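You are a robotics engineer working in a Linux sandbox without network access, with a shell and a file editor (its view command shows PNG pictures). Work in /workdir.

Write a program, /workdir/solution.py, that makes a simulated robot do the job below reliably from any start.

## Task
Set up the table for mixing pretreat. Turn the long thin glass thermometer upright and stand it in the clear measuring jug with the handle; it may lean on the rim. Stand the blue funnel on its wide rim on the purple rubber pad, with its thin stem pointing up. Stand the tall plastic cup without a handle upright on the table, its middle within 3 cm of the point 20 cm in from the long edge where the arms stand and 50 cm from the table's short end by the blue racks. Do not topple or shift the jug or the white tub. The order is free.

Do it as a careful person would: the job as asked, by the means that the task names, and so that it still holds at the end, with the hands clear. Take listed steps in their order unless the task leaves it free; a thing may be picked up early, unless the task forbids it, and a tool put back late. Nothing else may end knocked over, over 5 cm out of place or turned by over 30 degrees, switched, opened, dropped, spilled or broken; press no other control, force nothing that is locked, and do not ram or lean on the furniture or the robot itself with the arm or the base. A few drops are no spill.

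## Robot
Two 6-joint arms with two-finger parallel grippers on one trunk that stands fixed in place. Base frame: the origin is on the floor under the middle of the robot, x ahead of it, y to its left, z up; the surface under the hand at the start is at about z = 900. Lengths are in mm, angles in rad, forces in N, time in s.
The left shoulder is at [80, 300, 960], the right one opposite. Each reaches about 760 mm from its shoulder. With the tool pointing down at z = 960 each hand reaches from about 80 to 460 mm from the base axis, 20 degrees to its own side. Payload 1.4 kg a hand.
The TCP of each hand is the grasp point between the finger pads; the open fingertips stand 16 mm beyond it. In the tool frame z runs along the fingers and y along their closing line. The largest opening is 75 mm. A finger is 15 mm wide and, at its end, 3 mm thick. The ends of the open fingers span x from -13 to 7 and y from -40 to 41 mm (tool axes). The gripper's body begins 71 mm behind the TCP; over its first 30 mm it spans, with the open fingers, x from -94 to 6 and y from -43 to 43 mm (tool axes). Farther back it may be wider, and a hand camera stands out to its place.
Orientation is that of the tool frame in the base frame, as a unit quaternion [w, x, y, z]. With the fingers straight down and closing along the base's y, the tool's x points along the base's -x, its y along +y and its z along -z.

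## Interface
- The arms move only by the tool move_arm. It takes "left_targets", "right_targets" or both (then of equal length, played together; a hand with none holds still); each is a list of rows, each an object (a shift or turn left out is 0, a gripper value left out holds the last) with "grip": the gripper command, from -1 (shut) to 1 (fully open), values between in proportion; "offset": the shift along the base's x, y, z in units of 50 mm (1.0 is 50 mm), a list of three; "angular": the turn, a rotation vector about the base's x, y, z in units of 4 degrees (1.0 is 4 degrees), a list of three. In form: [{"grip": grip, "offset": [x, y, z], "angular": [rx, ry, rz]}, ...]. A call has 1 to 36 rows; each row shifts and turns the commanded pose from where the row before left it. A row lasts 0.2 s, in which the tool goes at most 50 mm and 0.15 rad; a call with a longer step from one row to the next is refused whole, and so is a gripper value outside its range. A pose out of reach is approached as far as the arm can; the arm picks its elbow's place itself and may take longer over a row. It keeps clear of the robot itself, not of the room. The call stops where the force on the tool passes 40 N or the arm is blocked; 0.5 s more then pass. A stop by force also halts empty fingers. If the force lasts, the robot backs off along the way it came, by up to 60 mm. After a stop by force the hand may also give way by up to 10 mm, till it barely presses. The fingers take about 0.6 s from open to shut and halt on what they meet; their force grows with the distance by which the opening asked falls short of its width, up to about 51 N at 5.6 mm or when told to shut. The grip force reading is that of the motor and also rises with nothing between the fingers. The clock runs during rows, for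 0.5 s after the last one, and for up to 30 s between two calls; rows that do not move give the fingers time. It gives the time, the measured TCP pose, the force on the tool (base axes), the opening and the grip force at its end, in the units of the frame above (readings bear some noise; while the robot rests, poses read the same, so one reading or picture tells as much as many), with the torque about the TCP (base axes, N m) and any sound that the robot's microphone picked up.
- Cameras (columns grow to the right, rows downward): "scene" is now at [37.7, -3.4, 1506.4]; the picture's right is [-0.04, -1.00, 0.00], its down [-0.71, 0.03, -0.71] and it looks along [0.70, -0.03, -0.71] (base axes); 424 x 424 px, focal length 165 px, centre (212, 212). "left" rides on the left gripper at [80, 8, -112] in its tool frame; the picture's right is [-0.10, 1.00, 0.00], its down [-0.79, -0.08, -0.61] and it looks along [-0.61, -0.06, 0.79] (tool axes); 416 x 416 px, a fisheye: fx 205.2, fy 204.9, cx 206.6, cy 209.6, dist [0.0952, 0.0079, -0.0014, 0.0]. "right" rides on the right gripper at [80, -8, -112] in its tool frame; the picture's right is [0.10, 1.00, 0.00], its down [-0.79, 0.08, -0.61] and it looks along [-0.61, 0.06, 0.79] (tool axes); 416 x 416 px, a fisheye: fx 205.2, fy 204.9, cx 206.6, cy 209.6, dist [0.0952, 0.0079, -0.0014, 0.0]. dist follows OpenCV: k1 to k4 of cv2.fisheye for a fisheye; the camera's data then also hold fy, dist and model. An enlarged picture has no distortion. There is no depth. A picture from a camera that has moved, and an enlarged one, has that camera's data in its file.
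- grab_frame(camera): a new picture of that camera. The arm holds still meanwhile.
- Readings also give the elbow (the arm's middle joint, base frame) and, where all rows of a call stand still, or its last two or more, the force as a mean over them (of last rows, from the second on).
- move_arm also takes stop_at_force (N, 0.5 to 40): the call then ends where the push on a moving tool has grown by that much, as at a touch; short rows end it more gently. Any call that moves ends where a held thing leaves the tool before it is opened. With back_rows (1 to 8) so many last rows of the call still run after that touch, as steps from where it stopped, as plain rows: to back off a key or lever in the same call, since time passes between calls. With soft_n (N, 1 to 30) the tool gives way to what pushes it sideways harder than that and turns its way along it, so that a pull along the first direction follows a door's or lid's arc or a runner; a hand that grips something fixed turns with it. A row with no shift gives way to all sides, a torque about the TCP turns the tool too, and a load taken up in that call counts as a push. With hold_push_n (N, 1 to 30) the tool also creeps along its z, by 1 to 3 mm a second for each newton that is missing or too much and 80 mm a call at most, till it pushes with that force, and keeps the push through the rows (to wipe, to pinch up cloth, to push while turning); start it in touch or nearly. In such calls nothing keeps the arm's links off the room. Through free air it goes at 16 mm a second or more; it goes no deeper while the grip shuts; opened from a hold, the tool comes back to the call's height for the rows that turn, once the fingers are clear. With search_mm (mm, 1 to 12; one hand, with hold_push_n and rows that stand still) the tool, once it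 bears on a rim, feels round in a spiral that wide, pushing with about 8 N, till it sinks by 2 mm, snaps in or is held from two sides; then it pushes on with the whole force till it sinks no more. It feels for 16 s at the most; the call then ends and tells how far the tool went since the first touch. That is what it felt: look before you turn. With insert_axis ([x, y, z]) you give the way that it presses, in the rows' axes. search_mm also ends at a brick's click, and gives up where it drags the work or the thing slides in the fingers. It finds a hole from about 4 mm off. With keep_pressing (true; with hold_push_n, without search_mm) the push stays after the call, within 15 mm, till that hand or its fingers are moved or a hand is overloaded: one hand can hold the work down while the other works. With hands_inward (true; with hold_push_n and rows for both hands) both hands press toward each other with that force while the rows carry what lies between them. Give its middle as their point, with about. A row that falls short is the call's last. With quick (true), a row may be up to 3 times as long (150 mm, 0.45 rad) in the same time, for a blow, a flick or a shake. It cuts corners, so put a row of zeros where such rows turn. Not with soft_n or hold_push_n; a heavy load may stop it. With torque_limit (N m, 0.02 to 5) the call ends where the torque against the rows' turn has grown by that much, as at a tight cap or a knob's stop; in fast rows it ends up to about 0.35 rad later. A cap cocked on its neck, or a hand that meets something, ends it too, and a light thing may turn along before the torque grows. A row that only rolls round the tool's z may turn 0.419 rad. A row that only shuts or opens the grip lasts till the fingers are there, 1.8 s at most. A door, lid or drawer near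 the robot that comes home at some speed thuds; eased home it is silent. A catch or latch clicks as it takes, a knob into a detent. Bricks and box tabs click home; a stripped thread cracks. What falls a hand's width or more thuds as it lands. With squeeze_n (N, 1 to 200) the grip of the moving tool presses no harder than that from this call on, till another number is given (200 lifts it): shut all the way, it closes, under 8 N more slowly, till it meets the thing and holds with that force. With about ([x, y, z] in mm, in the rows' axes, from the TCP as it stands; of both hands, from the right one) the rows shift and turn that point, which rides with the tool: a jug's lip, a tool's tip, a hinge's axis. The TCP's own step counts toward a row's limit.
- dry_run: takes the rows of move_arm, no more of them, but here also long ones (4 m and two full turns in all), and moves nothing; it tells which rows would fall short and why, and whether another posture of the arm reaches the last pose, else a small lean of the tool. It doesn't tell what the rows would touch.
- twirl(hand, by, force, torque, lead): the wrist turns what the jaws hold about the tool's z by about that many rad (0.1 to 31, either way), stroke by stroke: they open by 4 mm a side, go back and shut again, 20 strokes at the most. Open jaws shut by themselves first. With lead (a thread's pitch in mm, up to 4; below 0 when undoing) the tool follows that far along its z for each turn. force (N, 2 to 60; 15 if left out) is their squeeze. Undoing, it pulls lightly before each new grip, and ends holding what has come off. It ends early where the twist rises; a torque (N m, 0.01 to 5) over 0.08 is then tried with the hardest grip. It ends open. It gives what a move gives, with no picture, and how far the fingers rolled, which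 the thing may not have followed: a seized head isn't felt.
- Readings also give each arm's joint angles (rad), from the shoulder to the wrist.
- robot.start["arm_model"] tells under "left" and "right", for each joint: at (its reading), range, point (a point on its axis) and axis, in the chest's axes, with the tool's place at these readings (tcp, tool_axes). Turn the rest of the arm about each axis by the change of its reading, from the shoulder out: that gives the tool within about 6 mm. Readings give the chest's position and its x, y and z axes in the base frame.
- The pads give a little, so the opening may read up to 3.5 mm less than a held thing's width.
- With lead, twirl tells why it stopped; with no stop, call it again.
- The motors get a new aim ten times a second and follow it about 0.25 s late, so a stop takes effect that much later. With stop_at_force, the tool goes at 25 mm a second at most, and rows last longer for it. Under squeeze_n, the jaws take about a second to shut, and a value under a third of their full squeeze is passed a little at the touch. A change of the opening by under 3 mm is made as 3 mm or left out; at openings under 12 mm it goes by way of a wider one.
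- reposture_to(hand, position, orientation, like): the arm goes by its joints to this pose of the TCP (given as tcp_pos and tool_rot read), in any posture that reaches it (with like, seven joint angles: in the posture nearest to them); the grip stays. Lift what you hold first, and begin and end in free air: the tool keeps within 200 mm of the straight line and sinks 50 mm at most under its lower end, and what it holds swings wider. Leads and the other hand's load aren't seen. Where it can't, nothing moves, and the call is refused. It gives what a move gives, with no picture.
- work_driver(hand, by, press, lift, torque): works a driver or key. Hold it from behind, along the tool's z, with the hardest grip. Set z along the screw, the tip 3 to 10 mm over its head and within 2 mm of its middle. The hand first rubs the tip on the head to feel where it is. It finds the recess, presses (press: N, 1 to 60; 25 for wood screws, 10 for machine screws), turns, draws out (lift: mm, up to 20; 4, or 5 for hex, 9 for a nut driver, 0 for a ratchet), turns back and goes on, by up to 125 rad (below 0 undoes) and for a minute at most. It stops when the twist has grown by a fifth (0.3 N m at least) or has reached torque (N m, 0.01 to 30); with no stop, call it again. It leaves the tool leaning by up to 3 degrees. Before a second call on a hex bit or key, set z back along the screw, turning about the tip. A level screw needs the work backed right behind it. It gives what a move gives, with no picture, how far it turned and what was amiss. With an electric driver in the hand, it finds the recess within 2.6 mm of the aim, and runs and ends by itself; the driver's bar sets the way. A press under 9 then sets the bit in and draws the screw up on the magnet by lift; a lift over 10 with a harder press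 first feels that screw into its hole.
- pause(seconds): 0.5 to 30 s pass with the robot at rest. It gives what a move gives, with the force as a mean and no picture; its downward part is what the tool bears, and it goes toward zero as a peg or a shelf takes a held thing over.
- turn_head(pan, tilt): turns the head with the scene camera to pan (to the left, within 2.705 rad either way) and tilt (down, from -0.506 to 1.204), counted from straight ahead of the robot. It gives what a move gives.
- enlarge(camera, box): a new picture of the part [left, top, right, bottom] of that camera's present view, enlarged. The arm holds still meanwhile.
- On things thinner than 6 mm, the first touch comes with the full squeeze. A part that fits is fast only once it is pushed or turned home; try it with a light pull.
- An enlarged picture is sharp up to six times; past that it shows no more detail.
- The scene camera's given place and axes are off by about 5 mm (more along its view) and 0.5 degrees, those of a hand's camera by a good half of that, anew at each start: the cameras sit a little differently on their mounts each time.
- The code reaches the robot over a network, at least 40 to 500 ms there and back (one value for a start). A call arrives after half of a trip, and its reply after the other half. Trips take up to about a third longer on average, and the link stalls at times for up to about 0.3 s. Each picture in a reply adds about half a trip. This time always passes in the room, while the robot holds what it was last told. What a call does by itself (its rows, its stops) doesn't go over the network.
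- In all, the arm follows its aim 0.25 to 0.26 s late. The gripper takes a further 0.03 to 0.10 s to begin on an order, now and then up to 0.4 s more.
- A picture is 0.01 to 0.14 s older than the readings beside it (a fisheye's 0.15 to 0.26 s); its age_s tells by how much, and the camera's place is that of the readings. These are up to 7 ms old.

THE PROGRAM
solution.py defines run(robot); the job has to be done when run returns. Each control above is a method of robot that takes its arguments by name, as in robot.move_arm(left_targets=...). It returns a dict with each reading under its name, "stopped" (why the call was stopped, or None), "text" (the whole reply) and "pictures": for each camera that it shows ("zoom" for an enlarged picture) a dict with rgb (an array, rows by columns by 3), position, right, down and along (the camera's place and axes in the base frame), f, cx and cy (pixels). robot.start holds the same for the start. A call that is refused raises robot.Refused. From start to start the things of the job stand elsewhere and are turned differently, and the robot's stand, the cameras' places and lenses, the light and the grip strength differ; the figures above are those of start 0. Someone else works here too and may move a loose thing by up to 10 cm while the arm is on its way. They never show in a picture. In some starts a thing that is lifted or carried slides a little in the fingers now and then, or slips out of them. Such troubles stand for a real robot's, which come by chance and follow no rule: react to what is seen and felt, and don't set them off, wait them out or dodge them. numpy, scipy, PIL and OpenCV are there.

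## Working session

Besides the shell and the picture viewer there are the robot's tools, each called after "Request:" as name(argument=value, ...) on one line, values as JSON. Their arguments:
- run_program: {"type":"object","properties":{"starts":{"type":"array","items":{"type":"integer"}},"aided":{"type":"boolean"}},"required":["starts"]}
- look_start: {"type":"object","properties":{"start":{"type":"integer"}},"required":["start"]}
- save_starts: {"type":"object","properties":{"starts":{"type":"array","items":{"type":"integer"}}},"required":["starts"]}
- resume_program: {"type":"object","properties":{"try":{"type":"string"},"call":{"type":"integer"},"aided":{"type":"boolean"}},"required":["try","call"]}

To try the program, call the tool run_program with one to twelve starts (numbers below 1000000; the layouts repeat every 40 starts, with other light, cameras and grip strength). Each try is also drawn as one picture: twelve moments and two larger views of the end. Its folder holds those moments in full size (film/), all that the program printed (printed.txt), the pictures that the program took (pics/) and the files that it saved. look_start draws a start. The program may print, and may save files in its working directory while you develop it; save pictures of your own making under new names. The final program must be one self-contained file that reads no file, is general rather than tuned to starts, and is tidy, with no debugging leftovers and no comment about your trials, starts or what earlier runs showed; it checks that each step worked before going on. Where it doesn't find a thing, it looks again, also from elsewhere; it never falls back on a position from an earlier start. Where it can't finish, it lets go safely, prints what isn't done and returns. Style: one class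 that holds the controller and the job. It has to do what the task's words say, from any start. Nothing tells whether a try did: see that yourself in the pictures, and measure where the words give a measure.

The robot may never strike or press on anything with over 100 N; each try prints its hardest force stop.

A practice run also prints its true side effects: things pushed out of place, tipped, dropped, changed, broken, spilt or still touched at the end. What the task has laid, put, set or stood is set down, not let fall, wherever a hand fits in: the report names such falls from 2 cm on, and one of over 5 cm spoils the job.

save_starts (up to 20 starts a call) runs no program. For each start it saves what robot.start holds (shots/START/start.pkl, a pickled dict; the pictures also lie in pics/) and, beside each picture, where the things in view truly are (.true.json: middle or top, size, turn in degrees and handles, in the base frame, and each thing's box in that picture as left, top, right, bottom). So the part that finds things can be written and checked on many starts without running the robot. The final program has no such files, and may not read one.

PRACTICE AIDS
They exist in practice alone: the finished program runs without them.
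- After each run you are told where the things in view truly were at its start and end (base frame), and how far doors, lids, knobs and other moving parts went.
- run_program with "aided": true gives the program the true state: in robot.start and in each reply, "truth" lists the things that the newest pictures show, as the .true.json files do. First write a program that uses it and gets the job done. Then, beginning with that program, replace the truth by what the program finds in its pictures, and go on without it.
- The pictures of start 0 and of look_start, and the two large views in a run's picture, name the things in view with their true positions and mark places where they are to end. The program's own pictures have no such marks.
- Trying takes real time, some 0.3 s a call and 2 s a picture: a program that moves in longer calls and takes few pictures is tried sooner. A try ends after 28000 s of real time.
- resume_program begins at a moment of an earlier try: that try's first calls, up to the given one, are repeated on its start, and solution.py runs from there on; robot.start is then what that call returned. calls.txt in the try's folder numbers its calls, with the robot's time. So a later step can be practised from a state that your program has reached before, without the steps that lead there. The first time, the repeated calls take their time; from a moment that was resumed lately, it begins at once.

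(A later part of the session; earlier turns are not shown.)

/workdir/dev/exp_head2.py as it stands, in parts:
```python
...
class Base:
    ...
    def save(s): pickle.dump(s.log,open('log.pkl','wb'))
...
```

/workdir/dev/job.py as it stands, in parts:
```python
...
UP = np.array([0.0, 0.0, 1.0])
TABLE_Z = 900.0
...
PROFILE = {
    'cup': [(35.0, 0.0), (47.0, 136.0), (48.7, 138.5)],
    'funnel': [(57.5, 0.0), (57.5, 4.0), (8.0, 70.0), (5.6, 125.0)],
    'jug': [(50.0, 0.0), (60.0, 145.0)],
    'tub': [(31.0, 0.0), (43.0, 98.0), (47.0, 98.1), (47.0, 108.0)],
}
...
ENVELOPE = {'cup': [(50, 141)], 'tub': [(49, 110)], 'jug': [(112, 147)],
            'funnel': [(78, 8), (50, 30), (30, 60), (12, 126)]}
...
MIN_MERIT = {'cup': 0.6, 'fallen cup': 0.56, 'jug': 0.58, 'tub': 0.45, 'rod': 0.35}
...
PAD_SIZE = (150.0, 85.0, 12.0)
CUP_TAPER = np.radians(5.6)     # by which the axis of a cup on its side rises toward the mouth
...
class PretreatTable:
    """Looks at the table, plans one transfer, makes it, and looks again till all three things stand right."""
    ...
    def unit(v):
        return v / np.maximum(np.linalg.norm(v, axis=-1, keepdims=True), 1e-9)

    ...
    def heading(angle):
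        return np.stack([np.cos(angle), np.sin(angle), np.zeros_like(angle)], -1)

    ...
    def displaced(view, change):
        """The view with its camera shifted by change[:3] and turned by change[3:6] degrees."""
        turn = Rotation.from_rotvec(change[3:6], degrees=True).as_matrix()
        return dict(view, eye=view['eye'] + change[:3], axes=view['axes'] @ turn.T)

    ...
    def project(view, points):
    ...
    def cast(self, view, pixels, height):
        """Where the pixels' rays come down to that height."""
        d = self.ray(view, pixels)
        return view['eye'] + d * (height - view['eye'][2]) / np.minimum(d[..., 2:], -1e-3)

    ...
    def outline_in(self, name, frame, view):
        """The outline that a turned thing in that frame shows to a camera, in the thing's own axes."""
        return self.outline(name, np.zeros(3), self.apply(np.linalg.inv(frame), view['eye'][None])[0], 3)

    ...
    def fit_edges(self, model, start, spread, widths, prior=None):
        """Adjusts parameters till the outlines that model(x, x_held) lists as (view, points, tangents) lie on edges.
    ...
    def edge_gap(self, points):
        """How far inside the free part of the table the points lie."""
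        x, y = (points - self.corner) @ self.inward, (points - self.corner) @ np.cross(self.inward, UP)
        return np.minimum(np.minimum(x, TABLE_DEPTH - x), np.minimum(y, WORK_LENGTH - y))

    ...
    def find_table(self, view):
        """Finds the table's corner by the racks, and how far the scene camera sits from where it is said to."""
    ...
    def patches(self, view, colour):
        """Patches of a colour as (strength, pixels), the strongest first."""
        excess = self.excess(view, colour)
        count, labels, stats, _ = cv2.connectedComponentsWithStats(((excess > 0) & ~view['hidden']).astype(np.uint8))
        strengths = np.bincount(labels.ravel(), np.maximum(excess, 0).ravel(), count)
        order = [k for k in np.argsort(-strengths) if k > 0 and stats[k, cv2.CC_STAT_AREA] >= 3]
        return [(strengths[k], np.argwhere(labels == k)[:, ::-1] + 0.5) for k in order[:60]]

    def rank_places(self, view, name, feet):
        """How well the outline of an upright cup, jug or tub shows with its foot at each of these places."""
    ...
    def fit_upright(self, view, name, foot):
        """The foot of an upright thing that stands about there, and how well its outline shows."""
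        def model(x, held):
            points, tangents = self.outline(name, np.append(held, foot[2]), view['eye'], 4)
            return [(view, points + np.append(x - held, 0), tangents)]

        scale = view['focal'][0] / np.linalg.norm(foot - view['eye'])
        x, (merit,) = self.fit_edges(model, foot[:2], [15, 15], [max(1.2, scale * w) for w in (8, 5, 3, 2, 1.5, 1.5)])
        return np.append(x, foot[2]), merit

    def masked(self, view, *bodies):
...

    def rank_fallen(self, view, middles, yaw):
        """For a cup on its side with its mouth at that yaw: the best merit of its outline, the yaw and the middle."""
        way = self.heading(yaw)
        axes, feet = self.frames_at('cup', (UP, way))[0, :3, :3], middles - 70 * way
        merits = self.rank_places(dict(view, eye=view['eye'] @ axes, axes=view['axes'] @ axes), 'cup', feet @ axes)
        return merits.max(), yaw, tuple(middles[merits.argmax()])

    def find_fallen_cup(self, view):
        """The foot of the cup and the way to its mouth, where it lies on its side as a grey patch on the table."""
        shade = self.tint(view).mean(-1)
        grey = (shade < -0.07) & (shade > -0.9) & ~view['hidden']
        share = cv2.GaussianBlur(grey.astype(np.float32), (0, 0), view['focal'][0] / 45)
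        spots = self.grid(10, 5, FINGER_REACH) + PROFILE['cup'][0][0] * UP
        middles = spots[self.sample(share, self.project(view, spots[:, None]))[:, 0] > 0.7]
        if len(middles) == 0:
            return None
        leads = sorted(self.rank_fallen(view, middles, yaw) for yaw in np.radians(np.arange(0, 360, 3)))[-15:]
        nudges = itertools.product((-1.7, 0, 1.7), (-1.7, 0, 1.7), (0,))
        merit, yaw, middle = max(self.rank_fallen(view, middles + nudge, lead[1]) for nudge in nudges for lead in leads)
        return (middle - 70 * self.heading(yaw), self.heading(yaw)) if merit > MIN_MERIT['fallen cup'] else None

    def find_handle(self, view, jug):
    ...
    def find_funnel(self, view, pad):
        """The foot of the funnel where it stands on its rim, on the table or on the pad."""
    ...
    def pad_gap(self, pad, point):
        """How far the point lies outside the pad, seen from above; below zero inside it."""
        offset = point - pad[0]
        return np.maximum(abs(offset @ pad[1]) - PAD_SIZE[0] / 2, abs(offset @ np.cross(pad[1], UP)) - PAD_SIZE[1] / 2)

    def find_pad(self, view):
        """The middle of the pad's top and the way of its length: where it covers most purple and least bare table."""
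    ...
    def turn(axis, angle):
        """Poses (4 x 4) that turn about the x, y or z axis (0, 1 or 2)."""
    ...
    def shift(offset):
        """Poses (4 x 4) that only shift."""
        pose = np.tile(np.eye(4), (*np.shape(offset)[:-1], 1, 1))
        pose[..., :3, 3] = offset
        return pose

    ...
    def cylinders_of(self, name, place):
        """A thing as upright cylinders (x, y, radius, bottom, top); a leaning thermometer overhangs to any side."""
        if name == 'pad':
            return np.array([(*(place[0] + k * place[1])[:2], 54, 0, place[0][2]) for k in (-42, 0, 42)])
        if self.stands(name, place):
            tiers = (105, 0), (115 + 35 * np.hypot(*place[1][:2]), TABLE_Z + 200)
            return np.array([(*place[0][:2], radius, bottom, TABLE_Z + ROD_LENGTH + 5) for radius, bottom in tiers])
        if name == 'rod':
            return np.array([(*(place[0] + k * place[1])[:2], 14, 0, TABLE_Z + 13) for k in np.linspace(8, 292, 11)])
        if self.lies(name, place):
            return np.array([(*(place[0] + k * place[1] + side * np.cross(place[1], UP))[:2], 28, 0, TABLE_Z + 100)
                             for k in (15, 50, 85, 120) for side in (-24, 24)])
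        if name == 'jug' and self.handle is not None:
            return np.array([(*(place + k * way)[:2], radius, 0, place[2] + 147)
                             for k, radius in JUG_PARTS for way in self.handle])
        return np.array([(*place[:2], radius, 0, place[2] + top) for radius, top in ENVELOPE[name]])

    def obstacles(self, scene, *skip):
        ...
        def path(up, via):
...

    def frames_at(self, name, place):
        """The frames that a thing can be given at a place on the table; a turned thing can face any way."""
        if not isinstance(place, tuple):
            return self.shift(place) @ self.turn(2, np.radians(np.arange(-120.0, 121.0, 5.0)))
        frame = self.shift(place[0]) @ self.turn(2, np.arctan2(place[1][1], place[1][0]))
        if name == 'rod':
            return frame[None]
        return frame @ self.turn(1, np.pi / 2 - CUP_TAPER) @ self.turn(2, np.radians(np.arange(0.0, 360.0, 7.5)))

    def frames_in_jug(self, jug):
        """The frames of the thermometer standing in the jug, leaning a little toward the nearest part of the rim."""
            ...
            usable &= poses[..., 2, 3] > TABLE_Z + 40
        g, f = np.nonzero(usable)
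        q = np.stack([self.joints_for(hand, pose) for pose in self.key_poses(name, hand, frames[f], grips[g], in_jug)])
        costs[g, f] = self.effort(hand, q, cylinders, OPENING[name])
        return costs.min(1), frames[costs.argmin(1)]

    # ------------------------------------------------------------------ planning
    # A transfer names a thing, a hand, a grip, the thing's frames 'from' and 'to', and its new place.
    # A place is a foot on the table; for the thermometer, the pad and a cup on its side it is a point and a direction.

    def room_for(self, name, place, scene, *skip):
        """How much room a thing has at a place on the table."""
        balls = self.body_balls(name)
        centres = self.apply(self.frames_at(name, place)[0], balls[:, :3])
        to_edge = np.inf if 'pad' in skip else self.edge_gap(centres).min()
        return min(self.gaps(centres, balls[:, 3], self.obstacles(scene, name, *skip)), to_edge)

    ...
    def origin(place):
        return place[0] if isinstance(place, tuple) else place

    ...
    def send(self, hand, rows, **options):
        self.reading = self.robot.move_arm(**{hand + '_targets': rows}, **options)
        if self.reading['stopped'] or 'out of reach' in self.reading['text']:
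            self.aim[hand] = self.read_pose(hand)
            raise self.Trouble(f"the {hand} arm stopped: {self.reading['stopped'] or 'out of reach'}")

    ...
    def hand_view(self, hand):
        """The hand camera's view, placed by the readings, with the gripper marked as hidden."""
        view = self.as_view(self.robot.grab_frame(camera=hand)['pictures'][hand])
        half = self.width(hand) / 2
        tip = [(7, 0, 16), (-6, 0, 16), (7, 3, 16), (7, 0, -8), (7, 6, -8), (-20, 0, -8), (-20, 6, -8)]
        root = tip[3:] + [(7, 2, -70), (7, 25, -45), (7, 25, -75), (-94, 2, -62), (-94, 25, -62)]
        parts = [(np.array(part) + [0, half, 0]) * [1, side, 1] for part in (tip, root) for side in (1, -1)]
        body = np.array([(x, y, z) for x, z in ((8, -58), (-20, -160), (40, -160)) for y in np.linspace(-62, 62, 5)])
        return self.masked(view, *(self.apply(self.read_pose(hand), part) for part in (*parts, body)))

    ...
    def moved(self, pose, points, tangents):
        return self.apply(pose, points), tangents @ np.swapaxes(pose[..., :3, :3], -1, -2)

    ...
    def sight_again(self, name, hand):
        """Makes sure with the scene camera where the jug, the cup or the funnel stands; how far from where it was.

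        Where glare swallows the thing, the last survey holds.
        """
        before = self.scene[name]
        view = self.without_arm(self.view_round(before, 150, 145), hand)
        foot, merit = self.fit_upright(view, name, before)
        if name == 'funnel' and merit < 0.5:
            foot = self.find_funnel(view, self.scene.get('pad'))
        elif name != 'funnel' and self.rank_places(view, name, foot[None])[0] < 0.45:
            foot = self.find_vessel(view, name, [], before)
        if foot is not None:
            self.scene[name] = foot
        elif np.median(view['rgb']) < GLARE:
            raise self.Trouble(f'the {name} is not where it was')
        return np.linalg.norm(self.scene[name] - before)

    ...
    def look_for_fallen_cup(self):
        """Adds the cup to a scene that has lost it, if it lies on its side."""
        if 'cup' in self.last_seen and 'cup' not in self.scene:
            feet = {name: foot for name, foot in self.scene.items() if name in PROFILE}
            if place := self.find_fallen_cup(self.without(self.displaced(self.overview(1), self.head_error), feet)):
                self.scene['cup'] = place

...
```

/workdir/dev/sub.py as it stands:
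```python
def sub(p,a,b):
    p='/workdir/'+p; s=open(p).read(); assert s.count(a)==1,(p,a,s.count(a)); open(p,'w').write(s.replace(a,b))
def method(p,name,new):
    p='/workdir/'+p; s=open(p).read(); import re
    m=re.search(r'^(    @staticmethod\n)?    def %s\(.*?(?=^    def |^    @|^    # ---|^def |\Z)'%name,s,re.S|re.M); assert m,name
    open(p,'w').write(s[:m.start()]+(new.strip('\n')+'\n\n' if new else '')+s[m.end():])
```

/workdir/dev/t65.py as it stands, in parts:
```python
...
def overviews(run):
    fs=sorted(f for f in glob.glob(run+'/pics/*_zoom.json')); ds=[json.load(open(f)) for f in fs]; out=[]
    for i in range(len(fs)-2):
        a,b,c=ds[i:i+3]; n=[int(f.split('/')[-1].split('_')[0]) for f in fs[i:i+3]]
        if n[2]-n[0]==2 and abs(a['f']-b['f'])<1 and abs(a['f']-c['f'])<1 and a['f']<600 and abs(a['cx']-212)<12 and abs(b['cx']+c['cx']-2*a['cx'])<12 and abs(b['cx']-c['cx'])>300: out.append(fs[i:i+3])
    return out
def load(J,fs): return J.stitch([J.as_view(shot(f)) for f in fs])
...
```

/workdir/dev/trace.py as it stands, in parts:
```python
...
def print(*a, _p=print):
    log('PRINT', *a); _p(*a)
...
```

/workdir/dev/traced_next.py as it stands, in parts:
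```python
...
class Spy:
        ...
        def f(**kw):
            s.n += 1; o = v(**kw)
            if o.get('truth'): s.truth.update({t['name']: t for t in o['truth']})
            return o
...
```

View /workdir/runs/079_start6095/film.png

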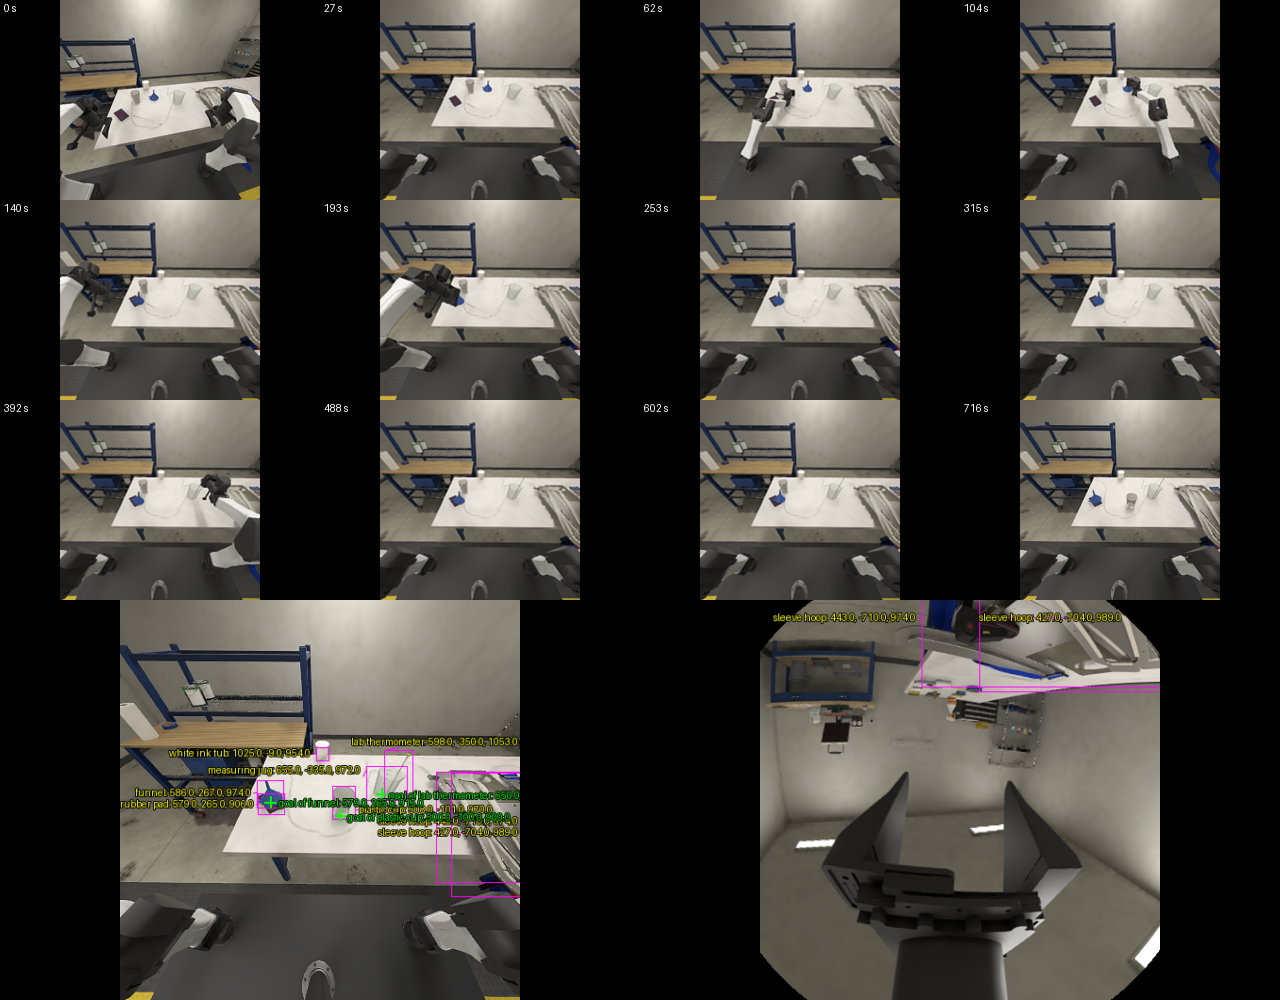

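View /workdir/runs/078_start6087/film.png

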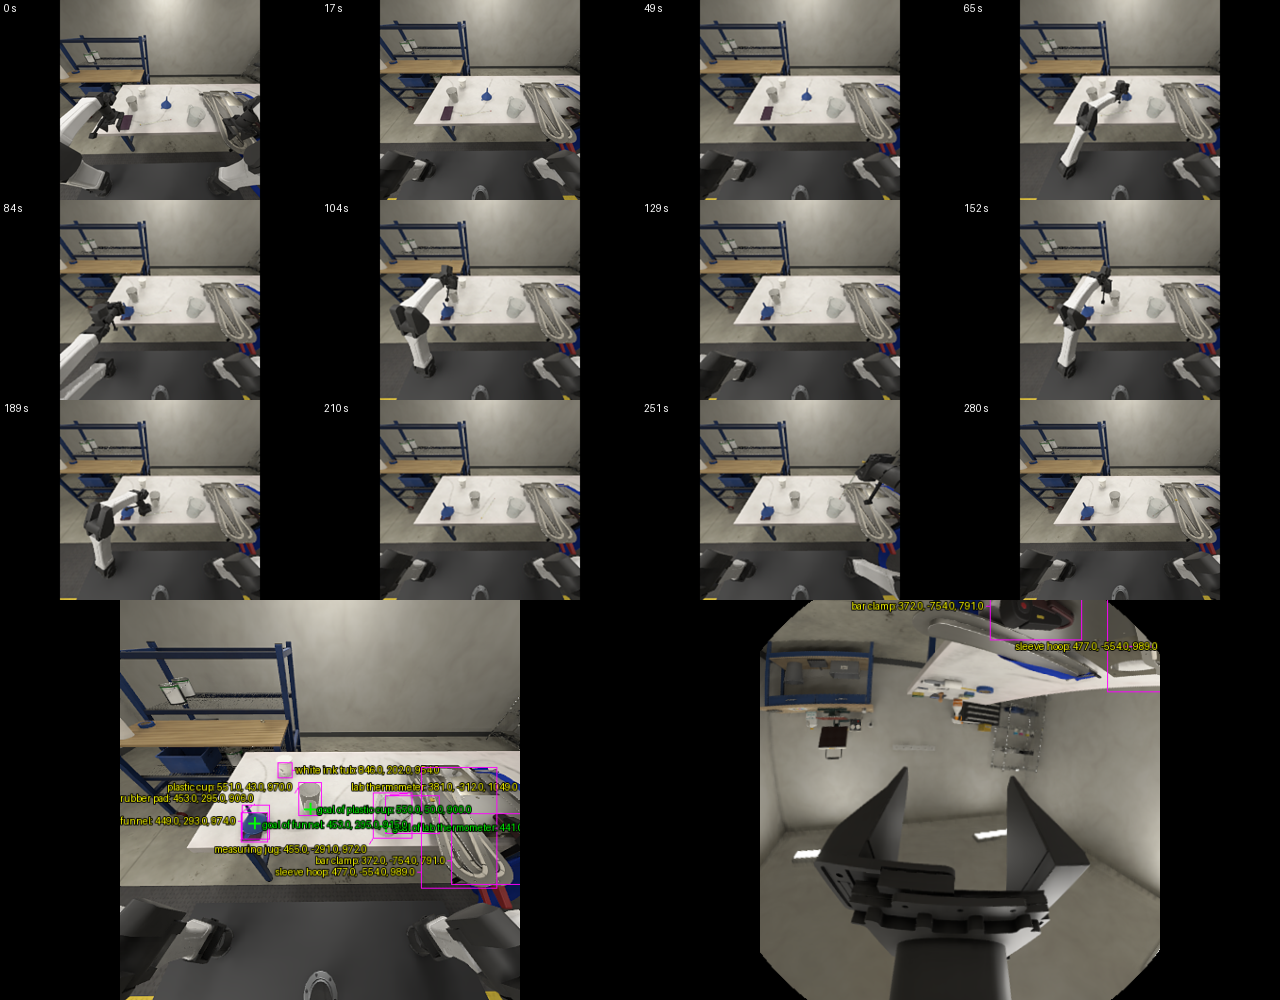

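```bash
cd /workdir && ls runs/079_start6095 runs/079_start6095/film; head -3 runs/079_start6095/calls.txt; grep -n -i -E "stop|block" runs/079_start6095/calls.txt | cut -c1-220; awk '{print $1,$2,$4}' runs/079_start6095/calls.txt | awk '{ if ($3==p) {n++} else { if (p!="") printf "%s×%d ", p, n; if ($3=="reposture_to") printf "[#%s %s]\n", $1,$2; p=$3; n=1 } }' | sed 's/move_arm/mv/g;s/grab_frame/gf/g;s/enlarge/en/g;s/reposture_to×[0-9]//g' | head -40
```

```text
runs/079_start6095:
calls.txt
film
film.png
pics
printed.txt
solution.py

runs/079_start6095/film:
00_0s.png
01_27s.png
02_62s.png
03_104s.png
04_140s.png
05_193s.png
06_253s.png
07_315s.png
08_392s.png
09_488s.png
10_602s.png
11_716s.png
1 1.4 s move_arm
2 7.4 s move_arm
3 8.2 s reposture_to
mv×2 [#3 8.2]
 mv×2 [#6 15.7]
 turn_head×1 gf×1 en×3 mv×1 gf×1 mv×1 [#15 27.5]
 mv×1 gf×1 mv×1 [#19 37.0]
 en×3 mv×2 gf×1 mv×1 gf×1 mv×5 [#33 70.8]
 en×3 mv×2 gf×1 mv×2 gf×1 mv×5 gf×1 mv×6 [#55 131.9]
 en×13 mv×1 gf×1 mv×1 gf×1 mv×1 gf×1 mv×1 [#76 152.3]
 mv×2 gf×1 mv×1 [#81 181.9]
 en×13 mv×1 gf×1 mv×1 gf×1 mv×1 gf×1 mv×1 [#102 202.4]
 mv×2 gf×1 mv×2 gf×1 mv×3 gf×1 mv×11 [#124 254.1]
 en×13 mv×1 gf×1 mv×1 gf×1 mv×1 gf×1 mv×1 [#145 274.2]
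 mv×3 gf×1 mv×1 gf×1 mv×3 gf×1 mv×7 [#163 313.2]
 en×13 mv×1 gf×1 mv×1 gf×1 mv×1 gf×1 mv×1 [#184 333.6]
 mv×3 gf×1 mv×1 gf×1 mv×3 gf×1 mv×4 en×2 mv×6 en×1 mv×10 [#218 400.2]
 en×14 mv×1 gf×1 mv×1 gf×1 mv×1 gf×1 mv×1 [#240 420.9]
 mv×2 gf×1 mv×3 gf×1 mv×3 gf×1 mv×8 [#260 454.2]
 en×14 mv×1 gf×1 mv×1 gf×1 mv×1 gf×1 mv×1 [#282 474.4]
 mv×2 gf×1 mv×1 [#287 486.0]
 en×14 mv×1 gf×1 mv×1 gf×1 mv×1 gf×1 mv×1 [#309 506.1]
 mv×2 gf×1 mv×1 gf×1 mv×8 gf×1 mv×4 [#328 537.9]
 en×14 mv×1 gf×1 mv×1 gf×1 mv×1 gf×1 mv×1 [#350 558.0]
 mv×2 gf×1 mv×1 [#355 569.8]
 en×14 mv×1 gf×1 mv×1 gf×1 mv×1 gf×1 mv×1 [#377 590.3]
 mv×2 gf×1 mv×1 [#382 602.7]
 en×14 mv×1 gf×1 mv×1 gf×1 mv×1 gf×1 mv×1 [#404 622.8]
 mv×2 gf×1 mv×1 gf×1 mv×8 gf×1 mv×1 gf×1 mv×9 [#430 663.4]
 en×4 mv×2 gf×1 mv×3 gf×1 mv×6 gf×1 mv×2 gf×1 mv×7 [#459 713.7]
 
```

```bash
cd /workdir && export OMP_NUM_THREADS=1 && python3 - <<'E'
import glob,numpy as np
from PIL import Image,ImageDraw
def index(run):
    calls=[l.split() for l in open(run+'/calls.txt')]
    fs=sorted(glob.glob(run+'/pics/*.png'),key=lambda f:int(f.split('/')[-1].split('_')[0]))
    z=[int(c[0]) for c in calls if c[3]=='enlarge']; zf=[f for f in fs if 'zoom' in f]
    g=[int(c[0]) for c in calls if c[3]=='grab_frame']; gf=[f for f in fs if 'zoom' not in f and not f.split('/')[-1].startswith('000')]
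    print(len(z),len(zf),len(g),len(gf)); return {**dict(zip(z,zf)),**dict(zip(g,gf))}
A=index('runs/079_start6095'); B=index('runs/078_start6087')
print({k:v.split('/')[-1] for k,v in A.items() if 40<k<62 or 236<k<266})
print({k:v.split('/')[-1] for k,v in B.items() if k>150})
E
```

```text
156 156 65 65
25 25 19 19
{56: '070_zoom.png', 57: '071_zoom.png', 58: '072_zoom.png', 59: '073_zoom.png', 60: '074_zoom.png', 61: '075_zoom.png', 261: '294_zoom.png', 262: '295_zoom.png', 263: '296_zoom.png', 264: '297_zoom.png', 265: '298_zoom.png', 42: '052_right.png', 48: '060_right.png', 238: '270_left.png', 243: '275_left.png', 247: '279_left.png', 251: '284_left.png'}
{155: '183_zoom.png', 156: '184_zoom.png', 157: '186_zoom.png', 158: '187_zoom.png'}
```

```bash
cd /workdir && export OMP_NUM_THREADS=1 && python3 - <<'E'
from PIL import Image,ImageDraw
fs=[('079_start6095',n) for n in ('060_right','071_zoom','275_left','279_left','284_left','295_zoom')]+[('078_start6087','187_zoom')]
S=Image.new('RGB',(4*400,2*400))
for k,(r,n) in enumerate(fs):
    im=Image.open(f'runs/{r}/pics/{n}.png').convert('RGB').resize((400,400)); ImageDraw.Draw(im).text((4,4),r[-4:]+' '+n,fill=(255,0,0)); S.paste(im,(k%4*400,k//4*400))
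S.save('m.png')
E
sed -n 250,260p runs/079_start6095/calls.txt
```

```text
250 436.2 s move_arm
251 436.3 s grab_frame
252 438.7 s move_arm
253 440.5 s move_arm
254 442.9 s move_arm
255 443.8 s move_arm
256 444.8 s move_arm
257 446.5 s move_arm
258 447.7 s move_arm
259 453.4 s move_arm
260 454.2 s reposture_to
```

View /workdir/m.png

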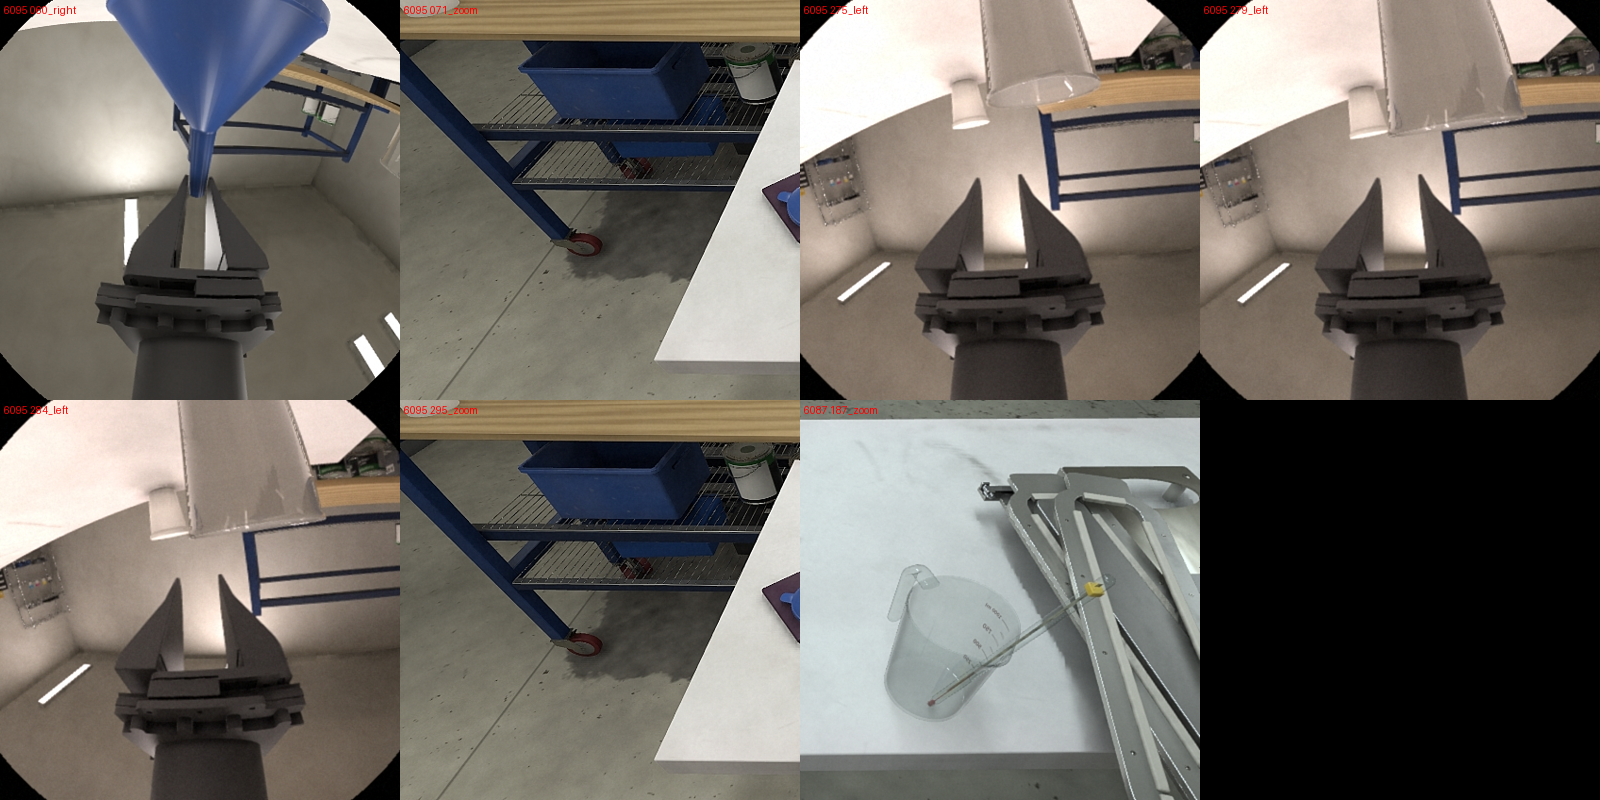

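```bash
cd /workdir && export OMP_NUM_THREADS=1 && cat > dev/t69.py <<'E'
import sys; sys.path.insert(0,'dev')
from t65 import *
from PIL import ImageDraw
run='runs/079_start6095'; O=overviews(run); J=PretreatTable.__new__(PretreatTable); J.find_table(load(J,O[0])); J.last_seen={}; J.handle=None
tiles=[]
for fs in O:
    v=J.displaced(load(J,fs),J.head_error); pad=J.find_pad(v); best=None
    for _,pixels in J.patches(v,'blue'):
        middle=J.cast(v,pixels.mean(0),TABLE_Z+25); area=len(pixels)*(np.linalg.norm(middle-v['eye'])/v['focal'][0])**2
        if J.edge_gap(middle)>0 and 3000<area<16000:
            out=[]
            for z in (0,12):
                g=np.append(middle[:2],TABLE_Z+z); f,m=max((J.fit_upright(v,'funnel',at) for at in [g,*(g+12*J.heading(np.arange(6)*np.pi/3))]),key=lambda f:f[1]); out.append((f.round(),round(m,2)))
            print(fs[0][-12:],middle.round(),round(area),out,'pad',None if pad is None else pad[0].round(), None if pad is None else J.pad_gap(pad,middle).round())
    c=J.project(v,np.array([590,220,940.])).astype(int); im=Image.fromarray((v['rgb']-12).clip(0,255).astype(np.uint8)).crop((c[0]-80,c[1]-80,c[0]+80,c[1]+80)).resize((260,260),Image.BICUBIC); ImageDraw.Draw(im).text((3,3),fs[0][-13:-10],fill=(255,0,0)); tiles.append(im)
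S=Image.new('RGB',(260*5,260*((len(tiles)+4)//5)))
for k,t in enumerate(tiles): S.paste(t,(k%5*260,k//5*260))
S.save('m.png')
E
python3 dev/t69.py
```

```text
11_zoom.json [769. -89. 925.] 8383 [(array([782., -92., 900.]), np.float64(0.95)), (array([767., -90., 912.]), np.float64(0.9))] pad [577. 264. 912.] 352.0
24_zoom.json [769. -89. 925.] 8389 [(array([781., -92., 900.]), np.float64(0.95)), (array([767., -90., 912.]), np.float64(0.9))] pad [577. 264. 912.] 352.0
42_zoom.json [769. -89. 925.] 8380 [(array([782., -92., 900.]), np.float64(0.95)), (array([767., -90., 912.]), np.float64(0.9))] pad [576. 264. 912.] 352.0
70_zoom.json [565. 228. 925.] 10123 [(array([577., 230., 900.]), np.float64(0.51)), (array([564., 226., 912.]), np.float64(0.53))] pad [577. 264. 912.] -23.0
00_zoom.json [565. 228. 925.] 10127 [(array([577., 230., 900.]), np.float64(0.5)), (array([562., 225., 912.]), np.float64(0.52))] pad [578. 264. 912.] -23.0
48_zoom.json [565. 228. 925.] 10127 [(array([572., 228., 900.]), np.float64(0.51)), (array([562., 225., 912.]), np.float64(0.54))] pad [578. 264. 912.] -23.0
90_zoom.json [565. 228. 925.] 10144 [(array([573., 228., 900.]), np.float64(0.51)), (array([562., 225., 912.]), np.float64(0.53))] pad [577. 264. 912.] -23.0
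50_zoom.json [565. 228. 925.] 10124 [(array([577., 230., 900.]), np.float64(0.49)), (array([562., 225., 912.]), np.float64(0.52))] pad [577. 264. 912.] -23.0
94_zoom.json [570. 223. 925.] 10048 [(array([578., 222., 900.]), np.float64(0.49)), (array([570., 222., 912.]), np.float64(0.51))] pad [578. 264. 912.] -16.0
22_zoom.json [570. 223. 925.] 10051 [(array([578., 222., 900.]), np.float64(0.49)), (array([570., 222., 912.]), np.float64(0.5))] pad [578. 264. 912.] -16.0
65_zoom.json [591. 219. 925.] 9903 [(array([606., 219., 900.]), np.float64(0.51)), (array([587., 215., 912.]), np.float64(0.55))] pad [578. 263. 912.] 0.0
93_zoom.json [591. 219. 925.] 9913 [(array([607., 219., 900.]), np.float64(0.5)), (array([587., 215., 912.]), np.float64(0.53))] pad [578. 264. 912.] 1.0
22_zoom.json [591. 219. 925.] 9889 [(array([607., 219., 900.]), np.float64(0.51)), (array([588., 215., 912.]), np.float64(0.53))] pad [578. 263. 912.] 0.0
71_zoom.json [586. 262. 925.] 10331 [(array([604., 266., 900.]), np.float64(0.89)), (array([589., 260., 912.]), np.float64(0.87))] pad [578. 263. 912.] -37.0
02_zoom.json [586. 262. 925.] 10315 [(array([604., 266., 900.]), np.float64(0.89)), (array([589., 260., 912.]), np.float64(0.87))] pad [578. 263. 912.] -37.0
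```

View /workdir/m.png

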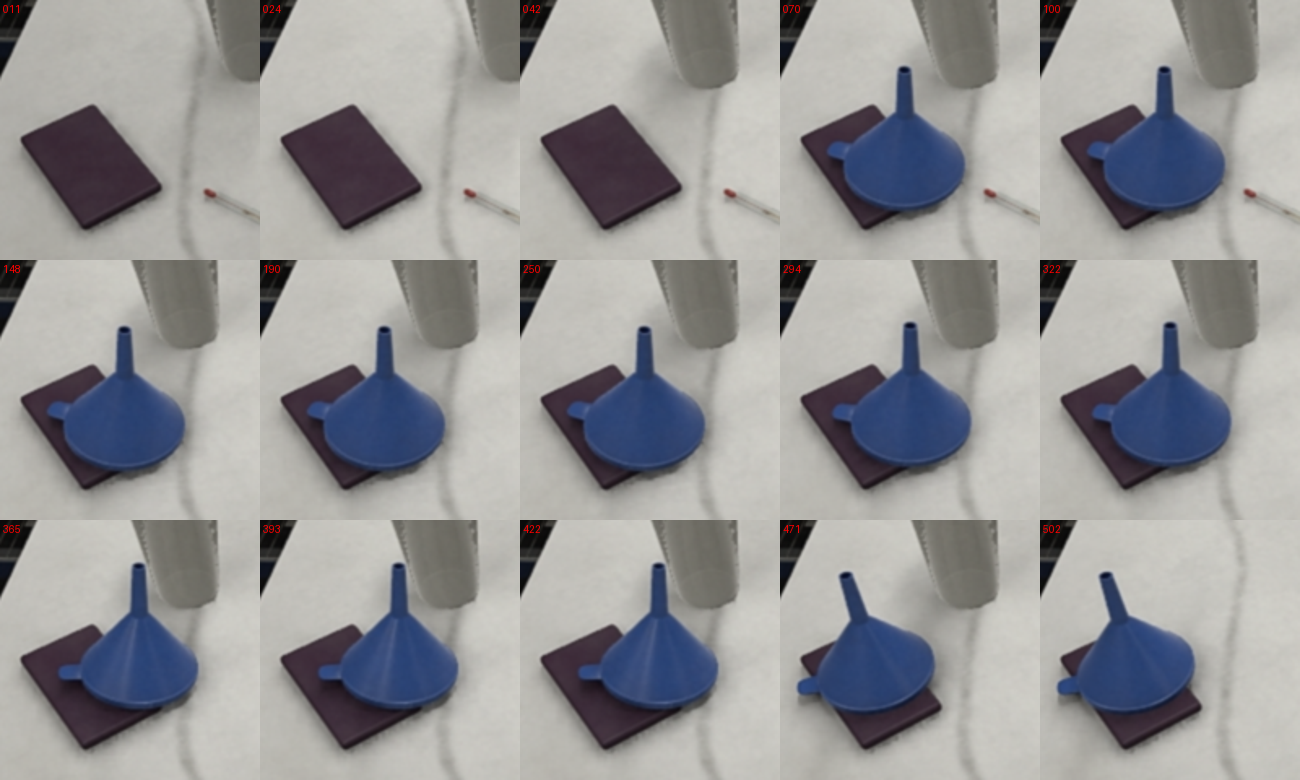

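```bash
cd /workdir && grep -n "def level_path" -A32 src/d_kin.py; grep -n "lies(\|origin(\|CUP_TAPER\|find_funnel\|scene\['funnel'\]" src/*.py | cut -c1-170; cat dev/sub.py
```

```text
206:    def level_path(self, hand, start, end, cylinders, load):
207-        """Joint angles between two poses that differ by a turn about the vertical: as low and short as is clear."""
208-        a, b = start[:3, 3], end[:3, 3]
209-        turned = end[:3, :3] @ start[:3, :3].T
210-        twist = np.arctan2(turned[1, 0], turned[0, 0]) - self.bearing(hand, b) + self.bearing(hand, a)
211-        roll = self.joints_for(hand, start)[5] - self.joints_for(hand, end)[5]
212-        twist = (twist - roll + np.pi) % (2 * np.pi) - np.pi + roll
213-
214-        def path(up, via):
215-            level = max(a[2], b[2]) + up
216-            over_a, over_b = (self.drawn_back(hand, pose, level - pose[2, 3], 0.5 * (level - pose[2, 3]))[:3, 3]
217-                              for pose in (start, end))
218-            middle = [] if via is None else [(*via[:2], level, twist / 2)]
219-            stops = np.array([(*a, 0), (*over_a, 0), *middle, (*over_b, twist), (*b, twist)])
220-            track = self.through(stops, np.array([15, 15, 15, 0.06]))
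221-            angles = self.bearing(hand, track[:, :3]) - self.bearing(hand, a) + track[:, 3]
222-            return self.joints_for(hand, self.shift(track[:, :3]) @ self.turn(2, angles) @ self.shift(-a) @ start)
223-
224-        vias = sorted(self.grid(70, 50), key=lambda p: np.linalg.norm((p - a)[:2]) + np.linalg.norm((p - b)[:2]))
225-        paths = (path(up, via) for up in (0, 13, 25, 50, 80, 125, 150) for via in [None, *vias[:50]])
226-        return self.clearest(hand, paths, cylinders, 10, load)
227-
228-    def grid(self, margin, step, reach=700):
229-        """Points on the free part of the table that one of the hands comes near."""
230-        points = self.on_table(*np.meshgrid(np.arange(margin, TABLE_DEPTH - margin, step),
231-                                            np.arange(margin, WORK_LENGTH - margin, step))).reshape(-1, 3)
232-        return points[np.min([np.linalg.norm(points - self.mount(hand), axis=1) for hand in SIDE], axis=0) < reach]
233-
src/a_head.py:35:CUP_TAPER = np.radians(5.6)     # by which the axis of a cup on its side rises toward the mouth
src/c_find.py:165:    def find_funnel(self, view, pad):
src/d_kin.py:92:        if self.lies(name, place):
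src/e_plan.py:46:        return frame @ self.turn(1, np.pi / 2 - CUP_TAPER) @ self.turn(2, np.radians(np.arange(0.0, 360.0, 7.5)))
src/e_plan.py:129:                     + 0.3 * np.linalg.norm(p - self.origin(scene[name])) for p in places]
src/e_plan.py:144:    def lies(name, place):
src/e_plan.py:149:    def origin(place):
src/e_plan.py:180:        if name == 'rod' or self.lies(name, scene[name]):
src/e_plan.py:316:        return tuple(name for name in names if name in FAR and not self.lies(name, self.scene[name])
src/g_look.py:78:        frame, foot = self.frames_at(name, place)[0], self.origin(place)
src/g_look.py:96:            return self.strayed(hand, x[:6]), (foot, place[1]) if self.lies(name, place) else foot
src/g_look.py:168:            foot = self.find_funnel(view, self.scene.get('pad'))
src/g_look.py:257:            feet = {other: at for other, at in self.scene.items() if other in PROFILE and not self.lies(other, at)}
src/g_look.py:265:                place = self.find_funnel(view, self.scene.get('pad'))
src/g_look.py:316:        if place is None or self.lies(name, place):
src/h_job.py:25:        return self.origin(self.scene[name])
def sub(p,a,b):
    p='/workdir/'+p; s=open(p).read(); assert s.count(a)==1,(p,a,s.count(a)); open(p,'w').write(s.replace(a,b))
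def method(p,name,new):
    p='/workdir/'+p; s=open(p).read(); import re
    m=re.search(r'^(    @staticmethod\n)?    def %s\(.*?(?=^    def |^    @|^    # ---|^def |\Z)'%name,s,re.S|re.M); assert m,name
    open(p,'w').write(s[:m.start()]+(new.strip('\n')+'\n\n' if new else '')+s[m.end():])
```

```bash
cd /workdir && export OMP_NUM_THREADS=1 && sed -i 's/self\.lies(/self.askew(/g; s/s\.lies(/s.askew(/g' src/*.py dev/hook_lay.py dev/hook_knock.py && python3 - <<'E'
import sys; sys.path.insert(0,'dev')
from sub import *
method('src/e_plan.py','frames_at','''    def frames_at(self, name, place):
        """The frames that a thing can be given at a place on the table; a turned thing can face any way."""
        if not isinstance(place, tuple):
            return self.shift(place) @ self.turn(2, np.radians(np.arange(-120.0, 121.0, 5.0)))
        yaw, tilt = np.arctan2(place[1][1], place[1][0]), np.arccos(place[1][2])
        frame = self.shift(place[0]) @ self.turn(2, yaw)
        if name == 'rod':
            return frame[None]
        return frame @ self.turn(1, tilt) @ self.turn(2, np.radians(np.arange(0.0, 360.0, 7.5)) - yaw)
''')
method('src/e_plan.py','lies','''    @staticmethod
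    def askew(name, place):
        """Whether this is a turned thing that doesn't stand straight."""
        return name in PROFILE and isinstance(place, tuple)
''')
sub('src/e_plan.py',"    # A place is a foot on the table; for the thermometer, the pad and a cup on its side it is a point and a direction.",
"    # A place is a foot on the table; for the thermometer, the pad and what is askew it is a point and a direction.")
sub('src/d_kin.py',"        if self.askew(name, place):\n","        if name == 'cup' and self.askew(name, place):\n")
sub('src/d_kin.py',"""        return np.array([(*place[:2], radius, 0, place[2] + top) for radius, top in ENVELOPE[name]])
""","""        foot, axis = place if self.askew(name, place) else (place, UP)
        return np.array([(*(foot + 0.8 * top * axis)[:2], radius, 0, foot[2] + top + radius * np.hypot(*axis[:2]))
                         for radius, top in ENVELOPE[name]])
""")
method('src/c_find.py','rank_fallen','''    def rank_fallen(self, view, middles, yaw):
        """For a cup on its side with its mouth at that yaw: the best merit of its outline, and its place then."""
        axis, feet = np.cos(CUP_TAPER) * self.heading(yaw) + np.sin(CUP_TAPER) * UP, middles - 70 * self.heading(yaw)
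        axes = self.frames_at('cup', (feet[0], axis))[0, :3, :3]
        merits = self.rank_places(dict(view, eye=view['eye'] @ axes, axes=view['axes'] @ axes), 'cup', feet @ axes)
        return merits.max(), (feet[merits.argmax()], axis)
''')
sub('src/c_find.py','''        leads = sorted(self.rank_fallen(view, middles, yaw) for yaw in np.radians(np.arange(0, 360, 3)))[-15:]
        nudges = itertools.product((-1.7, 0, 1.7), (-1.7, 0, 1.7), (0,))
        merit, yaw, middle = max(self.rank_fallen(view, middles + nudge, lead[1]) for nudge in nudges for lead in leads)
        return (middle - 70 * self.heading(yaw), self.heading(yaw)) if merit > MIN_MERIT['fallen cup'] else None
''','''        yaws = sorted(np.radians(np.arange(0, 360, 3)), key=lambda yaw: self.rank_fallen(view, middles, yaw)[0])[-15:]
        nudges = itertools.product((-1.7, 0, 1.7), (-1.7, 0, 1.7), (0,))
        fits = (self.rank_fallen(view, middles + nudge, yaw) for nudge in nudges for yaw in yaws)
        merit, place = max(fits, key=lambda fit: fit[0])
        return place if merit > MIN_MERIT['fallen cup'] else None
''')
sub('src/c_find.py','"""The foot of the cup and the way to its mouth, where it lies on its side as a grey patch on the table."""','"""The foot and the axis of the cup, where it lies on its side as a grey patch on the table."""')
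sub('src/c_find.py','''        scale = view['focal'][0] / np.linalg.norm(foot - view['eye'])
        x, (merit,) = self.fit_edges(model, foot[:2], [15, 15], [max(1.2, scale * w) for w in (8, 5, 3, 2, 1.5, 1.5)])
        return np.append(x, foot[2]), merit
''','''        x, (merit,) = self.fit_edges(model, foot[:2], [15, 15], self.narrowing(view, foot))
        return np.append(x, foot[2]), merit

    def fit_aslant(self, view, foot, slant):
        """The foot and the axis of a funnel that rests about so, with one side raised, and how well it shows."""
        def place(x):
            axis = self.unit(np.append(x[2:], 1))
            return np.append(x[:2], TABLE_Z + PROFILE['funnel'][0][0] * np.hypot(*axis[:2])), axis

        def model(x, held):
            frame, held_frame = (self.frames_at('funnel', place(y))[0] for y in (x, held))
            return [(view, *self.moved(frame, *self.outline_in('funnel', held_frame, view)))]

        x, (merit,) = self.fit_edges(model, [*foot[:2], *slant[:2]], [15, 15, 0.15, 0.15], self.narrowing(view, foot))
        return place(x), merit

    @staticmethod
    def narrowing(view, foot):
        """Ever smaller distances in pixels within which to seek the edges of a thing that stands about there."""
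        scale = view['focal'][0] / np.linalg.norm(foot - view['eye'])
        return [max(1.2, scale * width) for width in (8, 5, 3, 2, 1.5, 1.5)]
''')
method('src/c_find.py','find_funnel','''    def find_funnel(self, view, pad):
        """The place of the funnel where it stands on its rim: on the table, on the pad, or aslant."""
        around = self.heading(np.arange(6) * np.pi / 3)
        for _, pixels in self.patches(view, 'blue'):
            middle = self.cast(view, pixels.mean(0), TABLE_Z + 25)
            area = len(pixels) * (np.linalg.norm(middle - view['eye']) / view['focal'][0]) ** 2
            if self.edge_gap(middle) > 0 and 3000 < area < 16000:
                on_pad = pad is not None and self.pad_gap(pad, middle) < 40
                guess = np.append(middle[:2], TABLE_Z + on_pad * PAD_SIZE[2])
                fits = (self.fit_upright(view, 'funnel', at) for at in (guess, *(guess + 12 * around)))
                foot, merit = max(fits, key=lambda fit: fit[1])
                place, better = max((self.fit_aslant(view, foot, 0.2 * way) for way in around), key=lambda fit: fit[1])
                if better > max(merit + 0.12, 0.65) and place[1][2] < np.cos(0.1):
                    return place
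                if merit > 0.55:
                    return foot
        return None
''')
sub('src/g_look.py',"        return np.linalg.norm(self.scene[name] - before)","        return np.linalg.norm(self.origin(self.scene[name]) - before)")
sub('src/g_look.py',"{other: at for other, at in self.scene.items() if other in PROFILE and not self.askew(other, at)}","{other: self.origin(place) for other, place in self.scene.items() if other in PROFILE}")
sub('src/g_look.py',"{name: foot for name, foot in self.scene.items() if name in PROFILE}","{name: self.origin(place) for name, place in self.scene.items() if name in PROFILE}")
E
cat src/a_head.py src/b_optics.py src/c_find.py src/d_kin.py src/e_plan.py src/f_move.py src/g_look.py src/h_job.py > dev/job.py; awk 'length>120' dev/job.py
cat > dev/t70.py <<'E'
import sys; sys.path.insert(0,'dev')
from t65 import *
from multiprocessing import Pool
class K(PretreatTable):
    def fit_upright(s,*a):
        r=super().fit_upright(*a); s.U.append(r); return r
    def fit_aslant(s,*a):
        r=super().fit_aslant(*a); s.A.append(r); return r
def one(run):
    O=overviews(run); J=K.__new__(K); o=[]
    if not O or not J.find_table(load(J,O[0])): return o
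    for fs in O:
        v=J.displaced(load(J,fs),J.head_error); J.U=[];J.A=[]; t0=time.time(); p=J.find_funnel(v,J.find_pad(v))
        if not J.U: o.append((0,0,0,run[5:],fs[0][-13:-10],'none')); continue
        u=max(J.U,key=lambda f:f[1]); a=max(J.A,key=lambda f:f[1])
        o.append((round(a[1]-u[1],2),round(u[1],2),round(np.degrees(np.arccos(a[0][1][2]))),run[5:],fs[0][-13:-10],'ASKEW' if isinstance(p,tuple) else 'None' if p is None else '',str(a[0][0].round()),str(a[0][1].round(2))))
    return o
if __name__=='__main__':
    with Pool(2) as p: R=sum(p.map(one,sorted(sum((glob.glob('runs/%s_*'%a) for a in sys.argv[1:]),[])),1),[])
    print(len(R))
    for r in sorted(R,reverse=True)[:24]: print(*r)
    print('lowest upright',*[(r[1],r[0],r[3]) for r in sorted((r for r in R if r[5]!='ASKEW'),key=lambda r:r[1])[:10]])
E
time python3 dev/t70.py 076 077 078 079 2>&1 | sed 's/np.float64//g'
```

```text
311
0.38 0.5 10 079_start6095 322 ASKEW [575. 222. 910.] [ 0.03 -0.18  0.98]
0.36 0.53 11 079_start6095 422 ASKEW [593. 217. 911.] [ 0.11 -0.16  0.98]
0.36 0.53 11 079_start6095 393 ASKEW [593. 217. 911.] [ 0.11 -0.16  0.98]
0.36 0.51 10 079_start6095 294 ASKEW [575. 222. 910.] [ 0.03 -0.18  0.98]
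0.35 0.55 11 079_start6095 365 ASKEW [593. 217. 911.] [ 0.1  -0.16  0.98]
0.35 0.53 11 079_start6095 070 ASKEW [570. 227. 911.] [ 0.02 -0.19  0.98]
0.35 0.52 11 079_start6095 250 ASKEW [570. 227. 911.] [ 0.02 -0.19  0.98]
0.35 0.52 11 079_start6095 100 ASKEW [570. 227. 911.] [ 0.02 -0.19  0.98]
0.34 0.54 11 079_start6095 148 ASKEW [570. 227. 911.] [ 0.02 -0.19  0.98]
0.34 0.53 11 079_start6095 190 ASKEW [570. 227. 911.] [ 0.02 -0.19  0.98]
0.06 0.84 1 077_start6080 088  [519. 304. 901.] [0.01 0.01 1.  ]
0.05 0.83 1 078_start6087 139  [466. 295. 901.] [0.01 0.01 1.  ]
0.05 0.83 1 076_start6066 344  [635. 173. 901.] [0.02 0.01 1.  ]
0.05 0.83 1 076_start6066 310  [635. 173. 901.] [0.02 0.01 1.  ]
0.05 0.83 1 076_start6066 265  [635. 173. 901.] [0.02 0.01 1.  ]
0.05 0.83 1 076_start6066 235  [635. 173. 901.] [0.02 0.01 1.  ]
0.05 0.83 1 076_start6066 224  [635. 173. 901.] [0.02 0.01 1.  ]
0.04 0.86 1 079_start6097 253  [648. 203. 901.] [0.02 0.   1.  ]
0.04 0.86 1 077_start6080 137  [519. 304. 901.] [0.01 0.01 1.  ]
0.04 0.86 1 076_start6066 406  [635. 173. 901.] [0.02 0.01 1.  ]
0.04 0.85 1 076_start6061 141  [439. 308. 901.] [0.01 0.01 1.  ]
0.04 0.85 0 076_start6063 292  [531. 116. 900.] [ 0. -0.  1.]
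0.04 0.84 1 078_start6087 110  [466. 295. 901.] [0.01 0.01 1.  ]
0.04 0.84 1 076_start6066 375  [635. 173. 901.] [0.02 0.01 1.  ]
lowest upright ((0.78), (-0.04), '079_start6092') ((0.78), (-0.05), '079_start6092') ((0.78), (-0.06), '079_start6092') ((0.79), (-0.05), '079_start6092') ((0.79), (-0.07), '079_start6092') ((0.8), (-0.0), '076_start6067') ((0.8), (0.0), '076_start6067') ((0.8), (0.02), '076_start6067') ((0.81), (0.0), '076_start6067') ((0.82), (0.0), '077_start6080')
real	1m25.007s
user	2m43.426s
sys	0m1.243s
```

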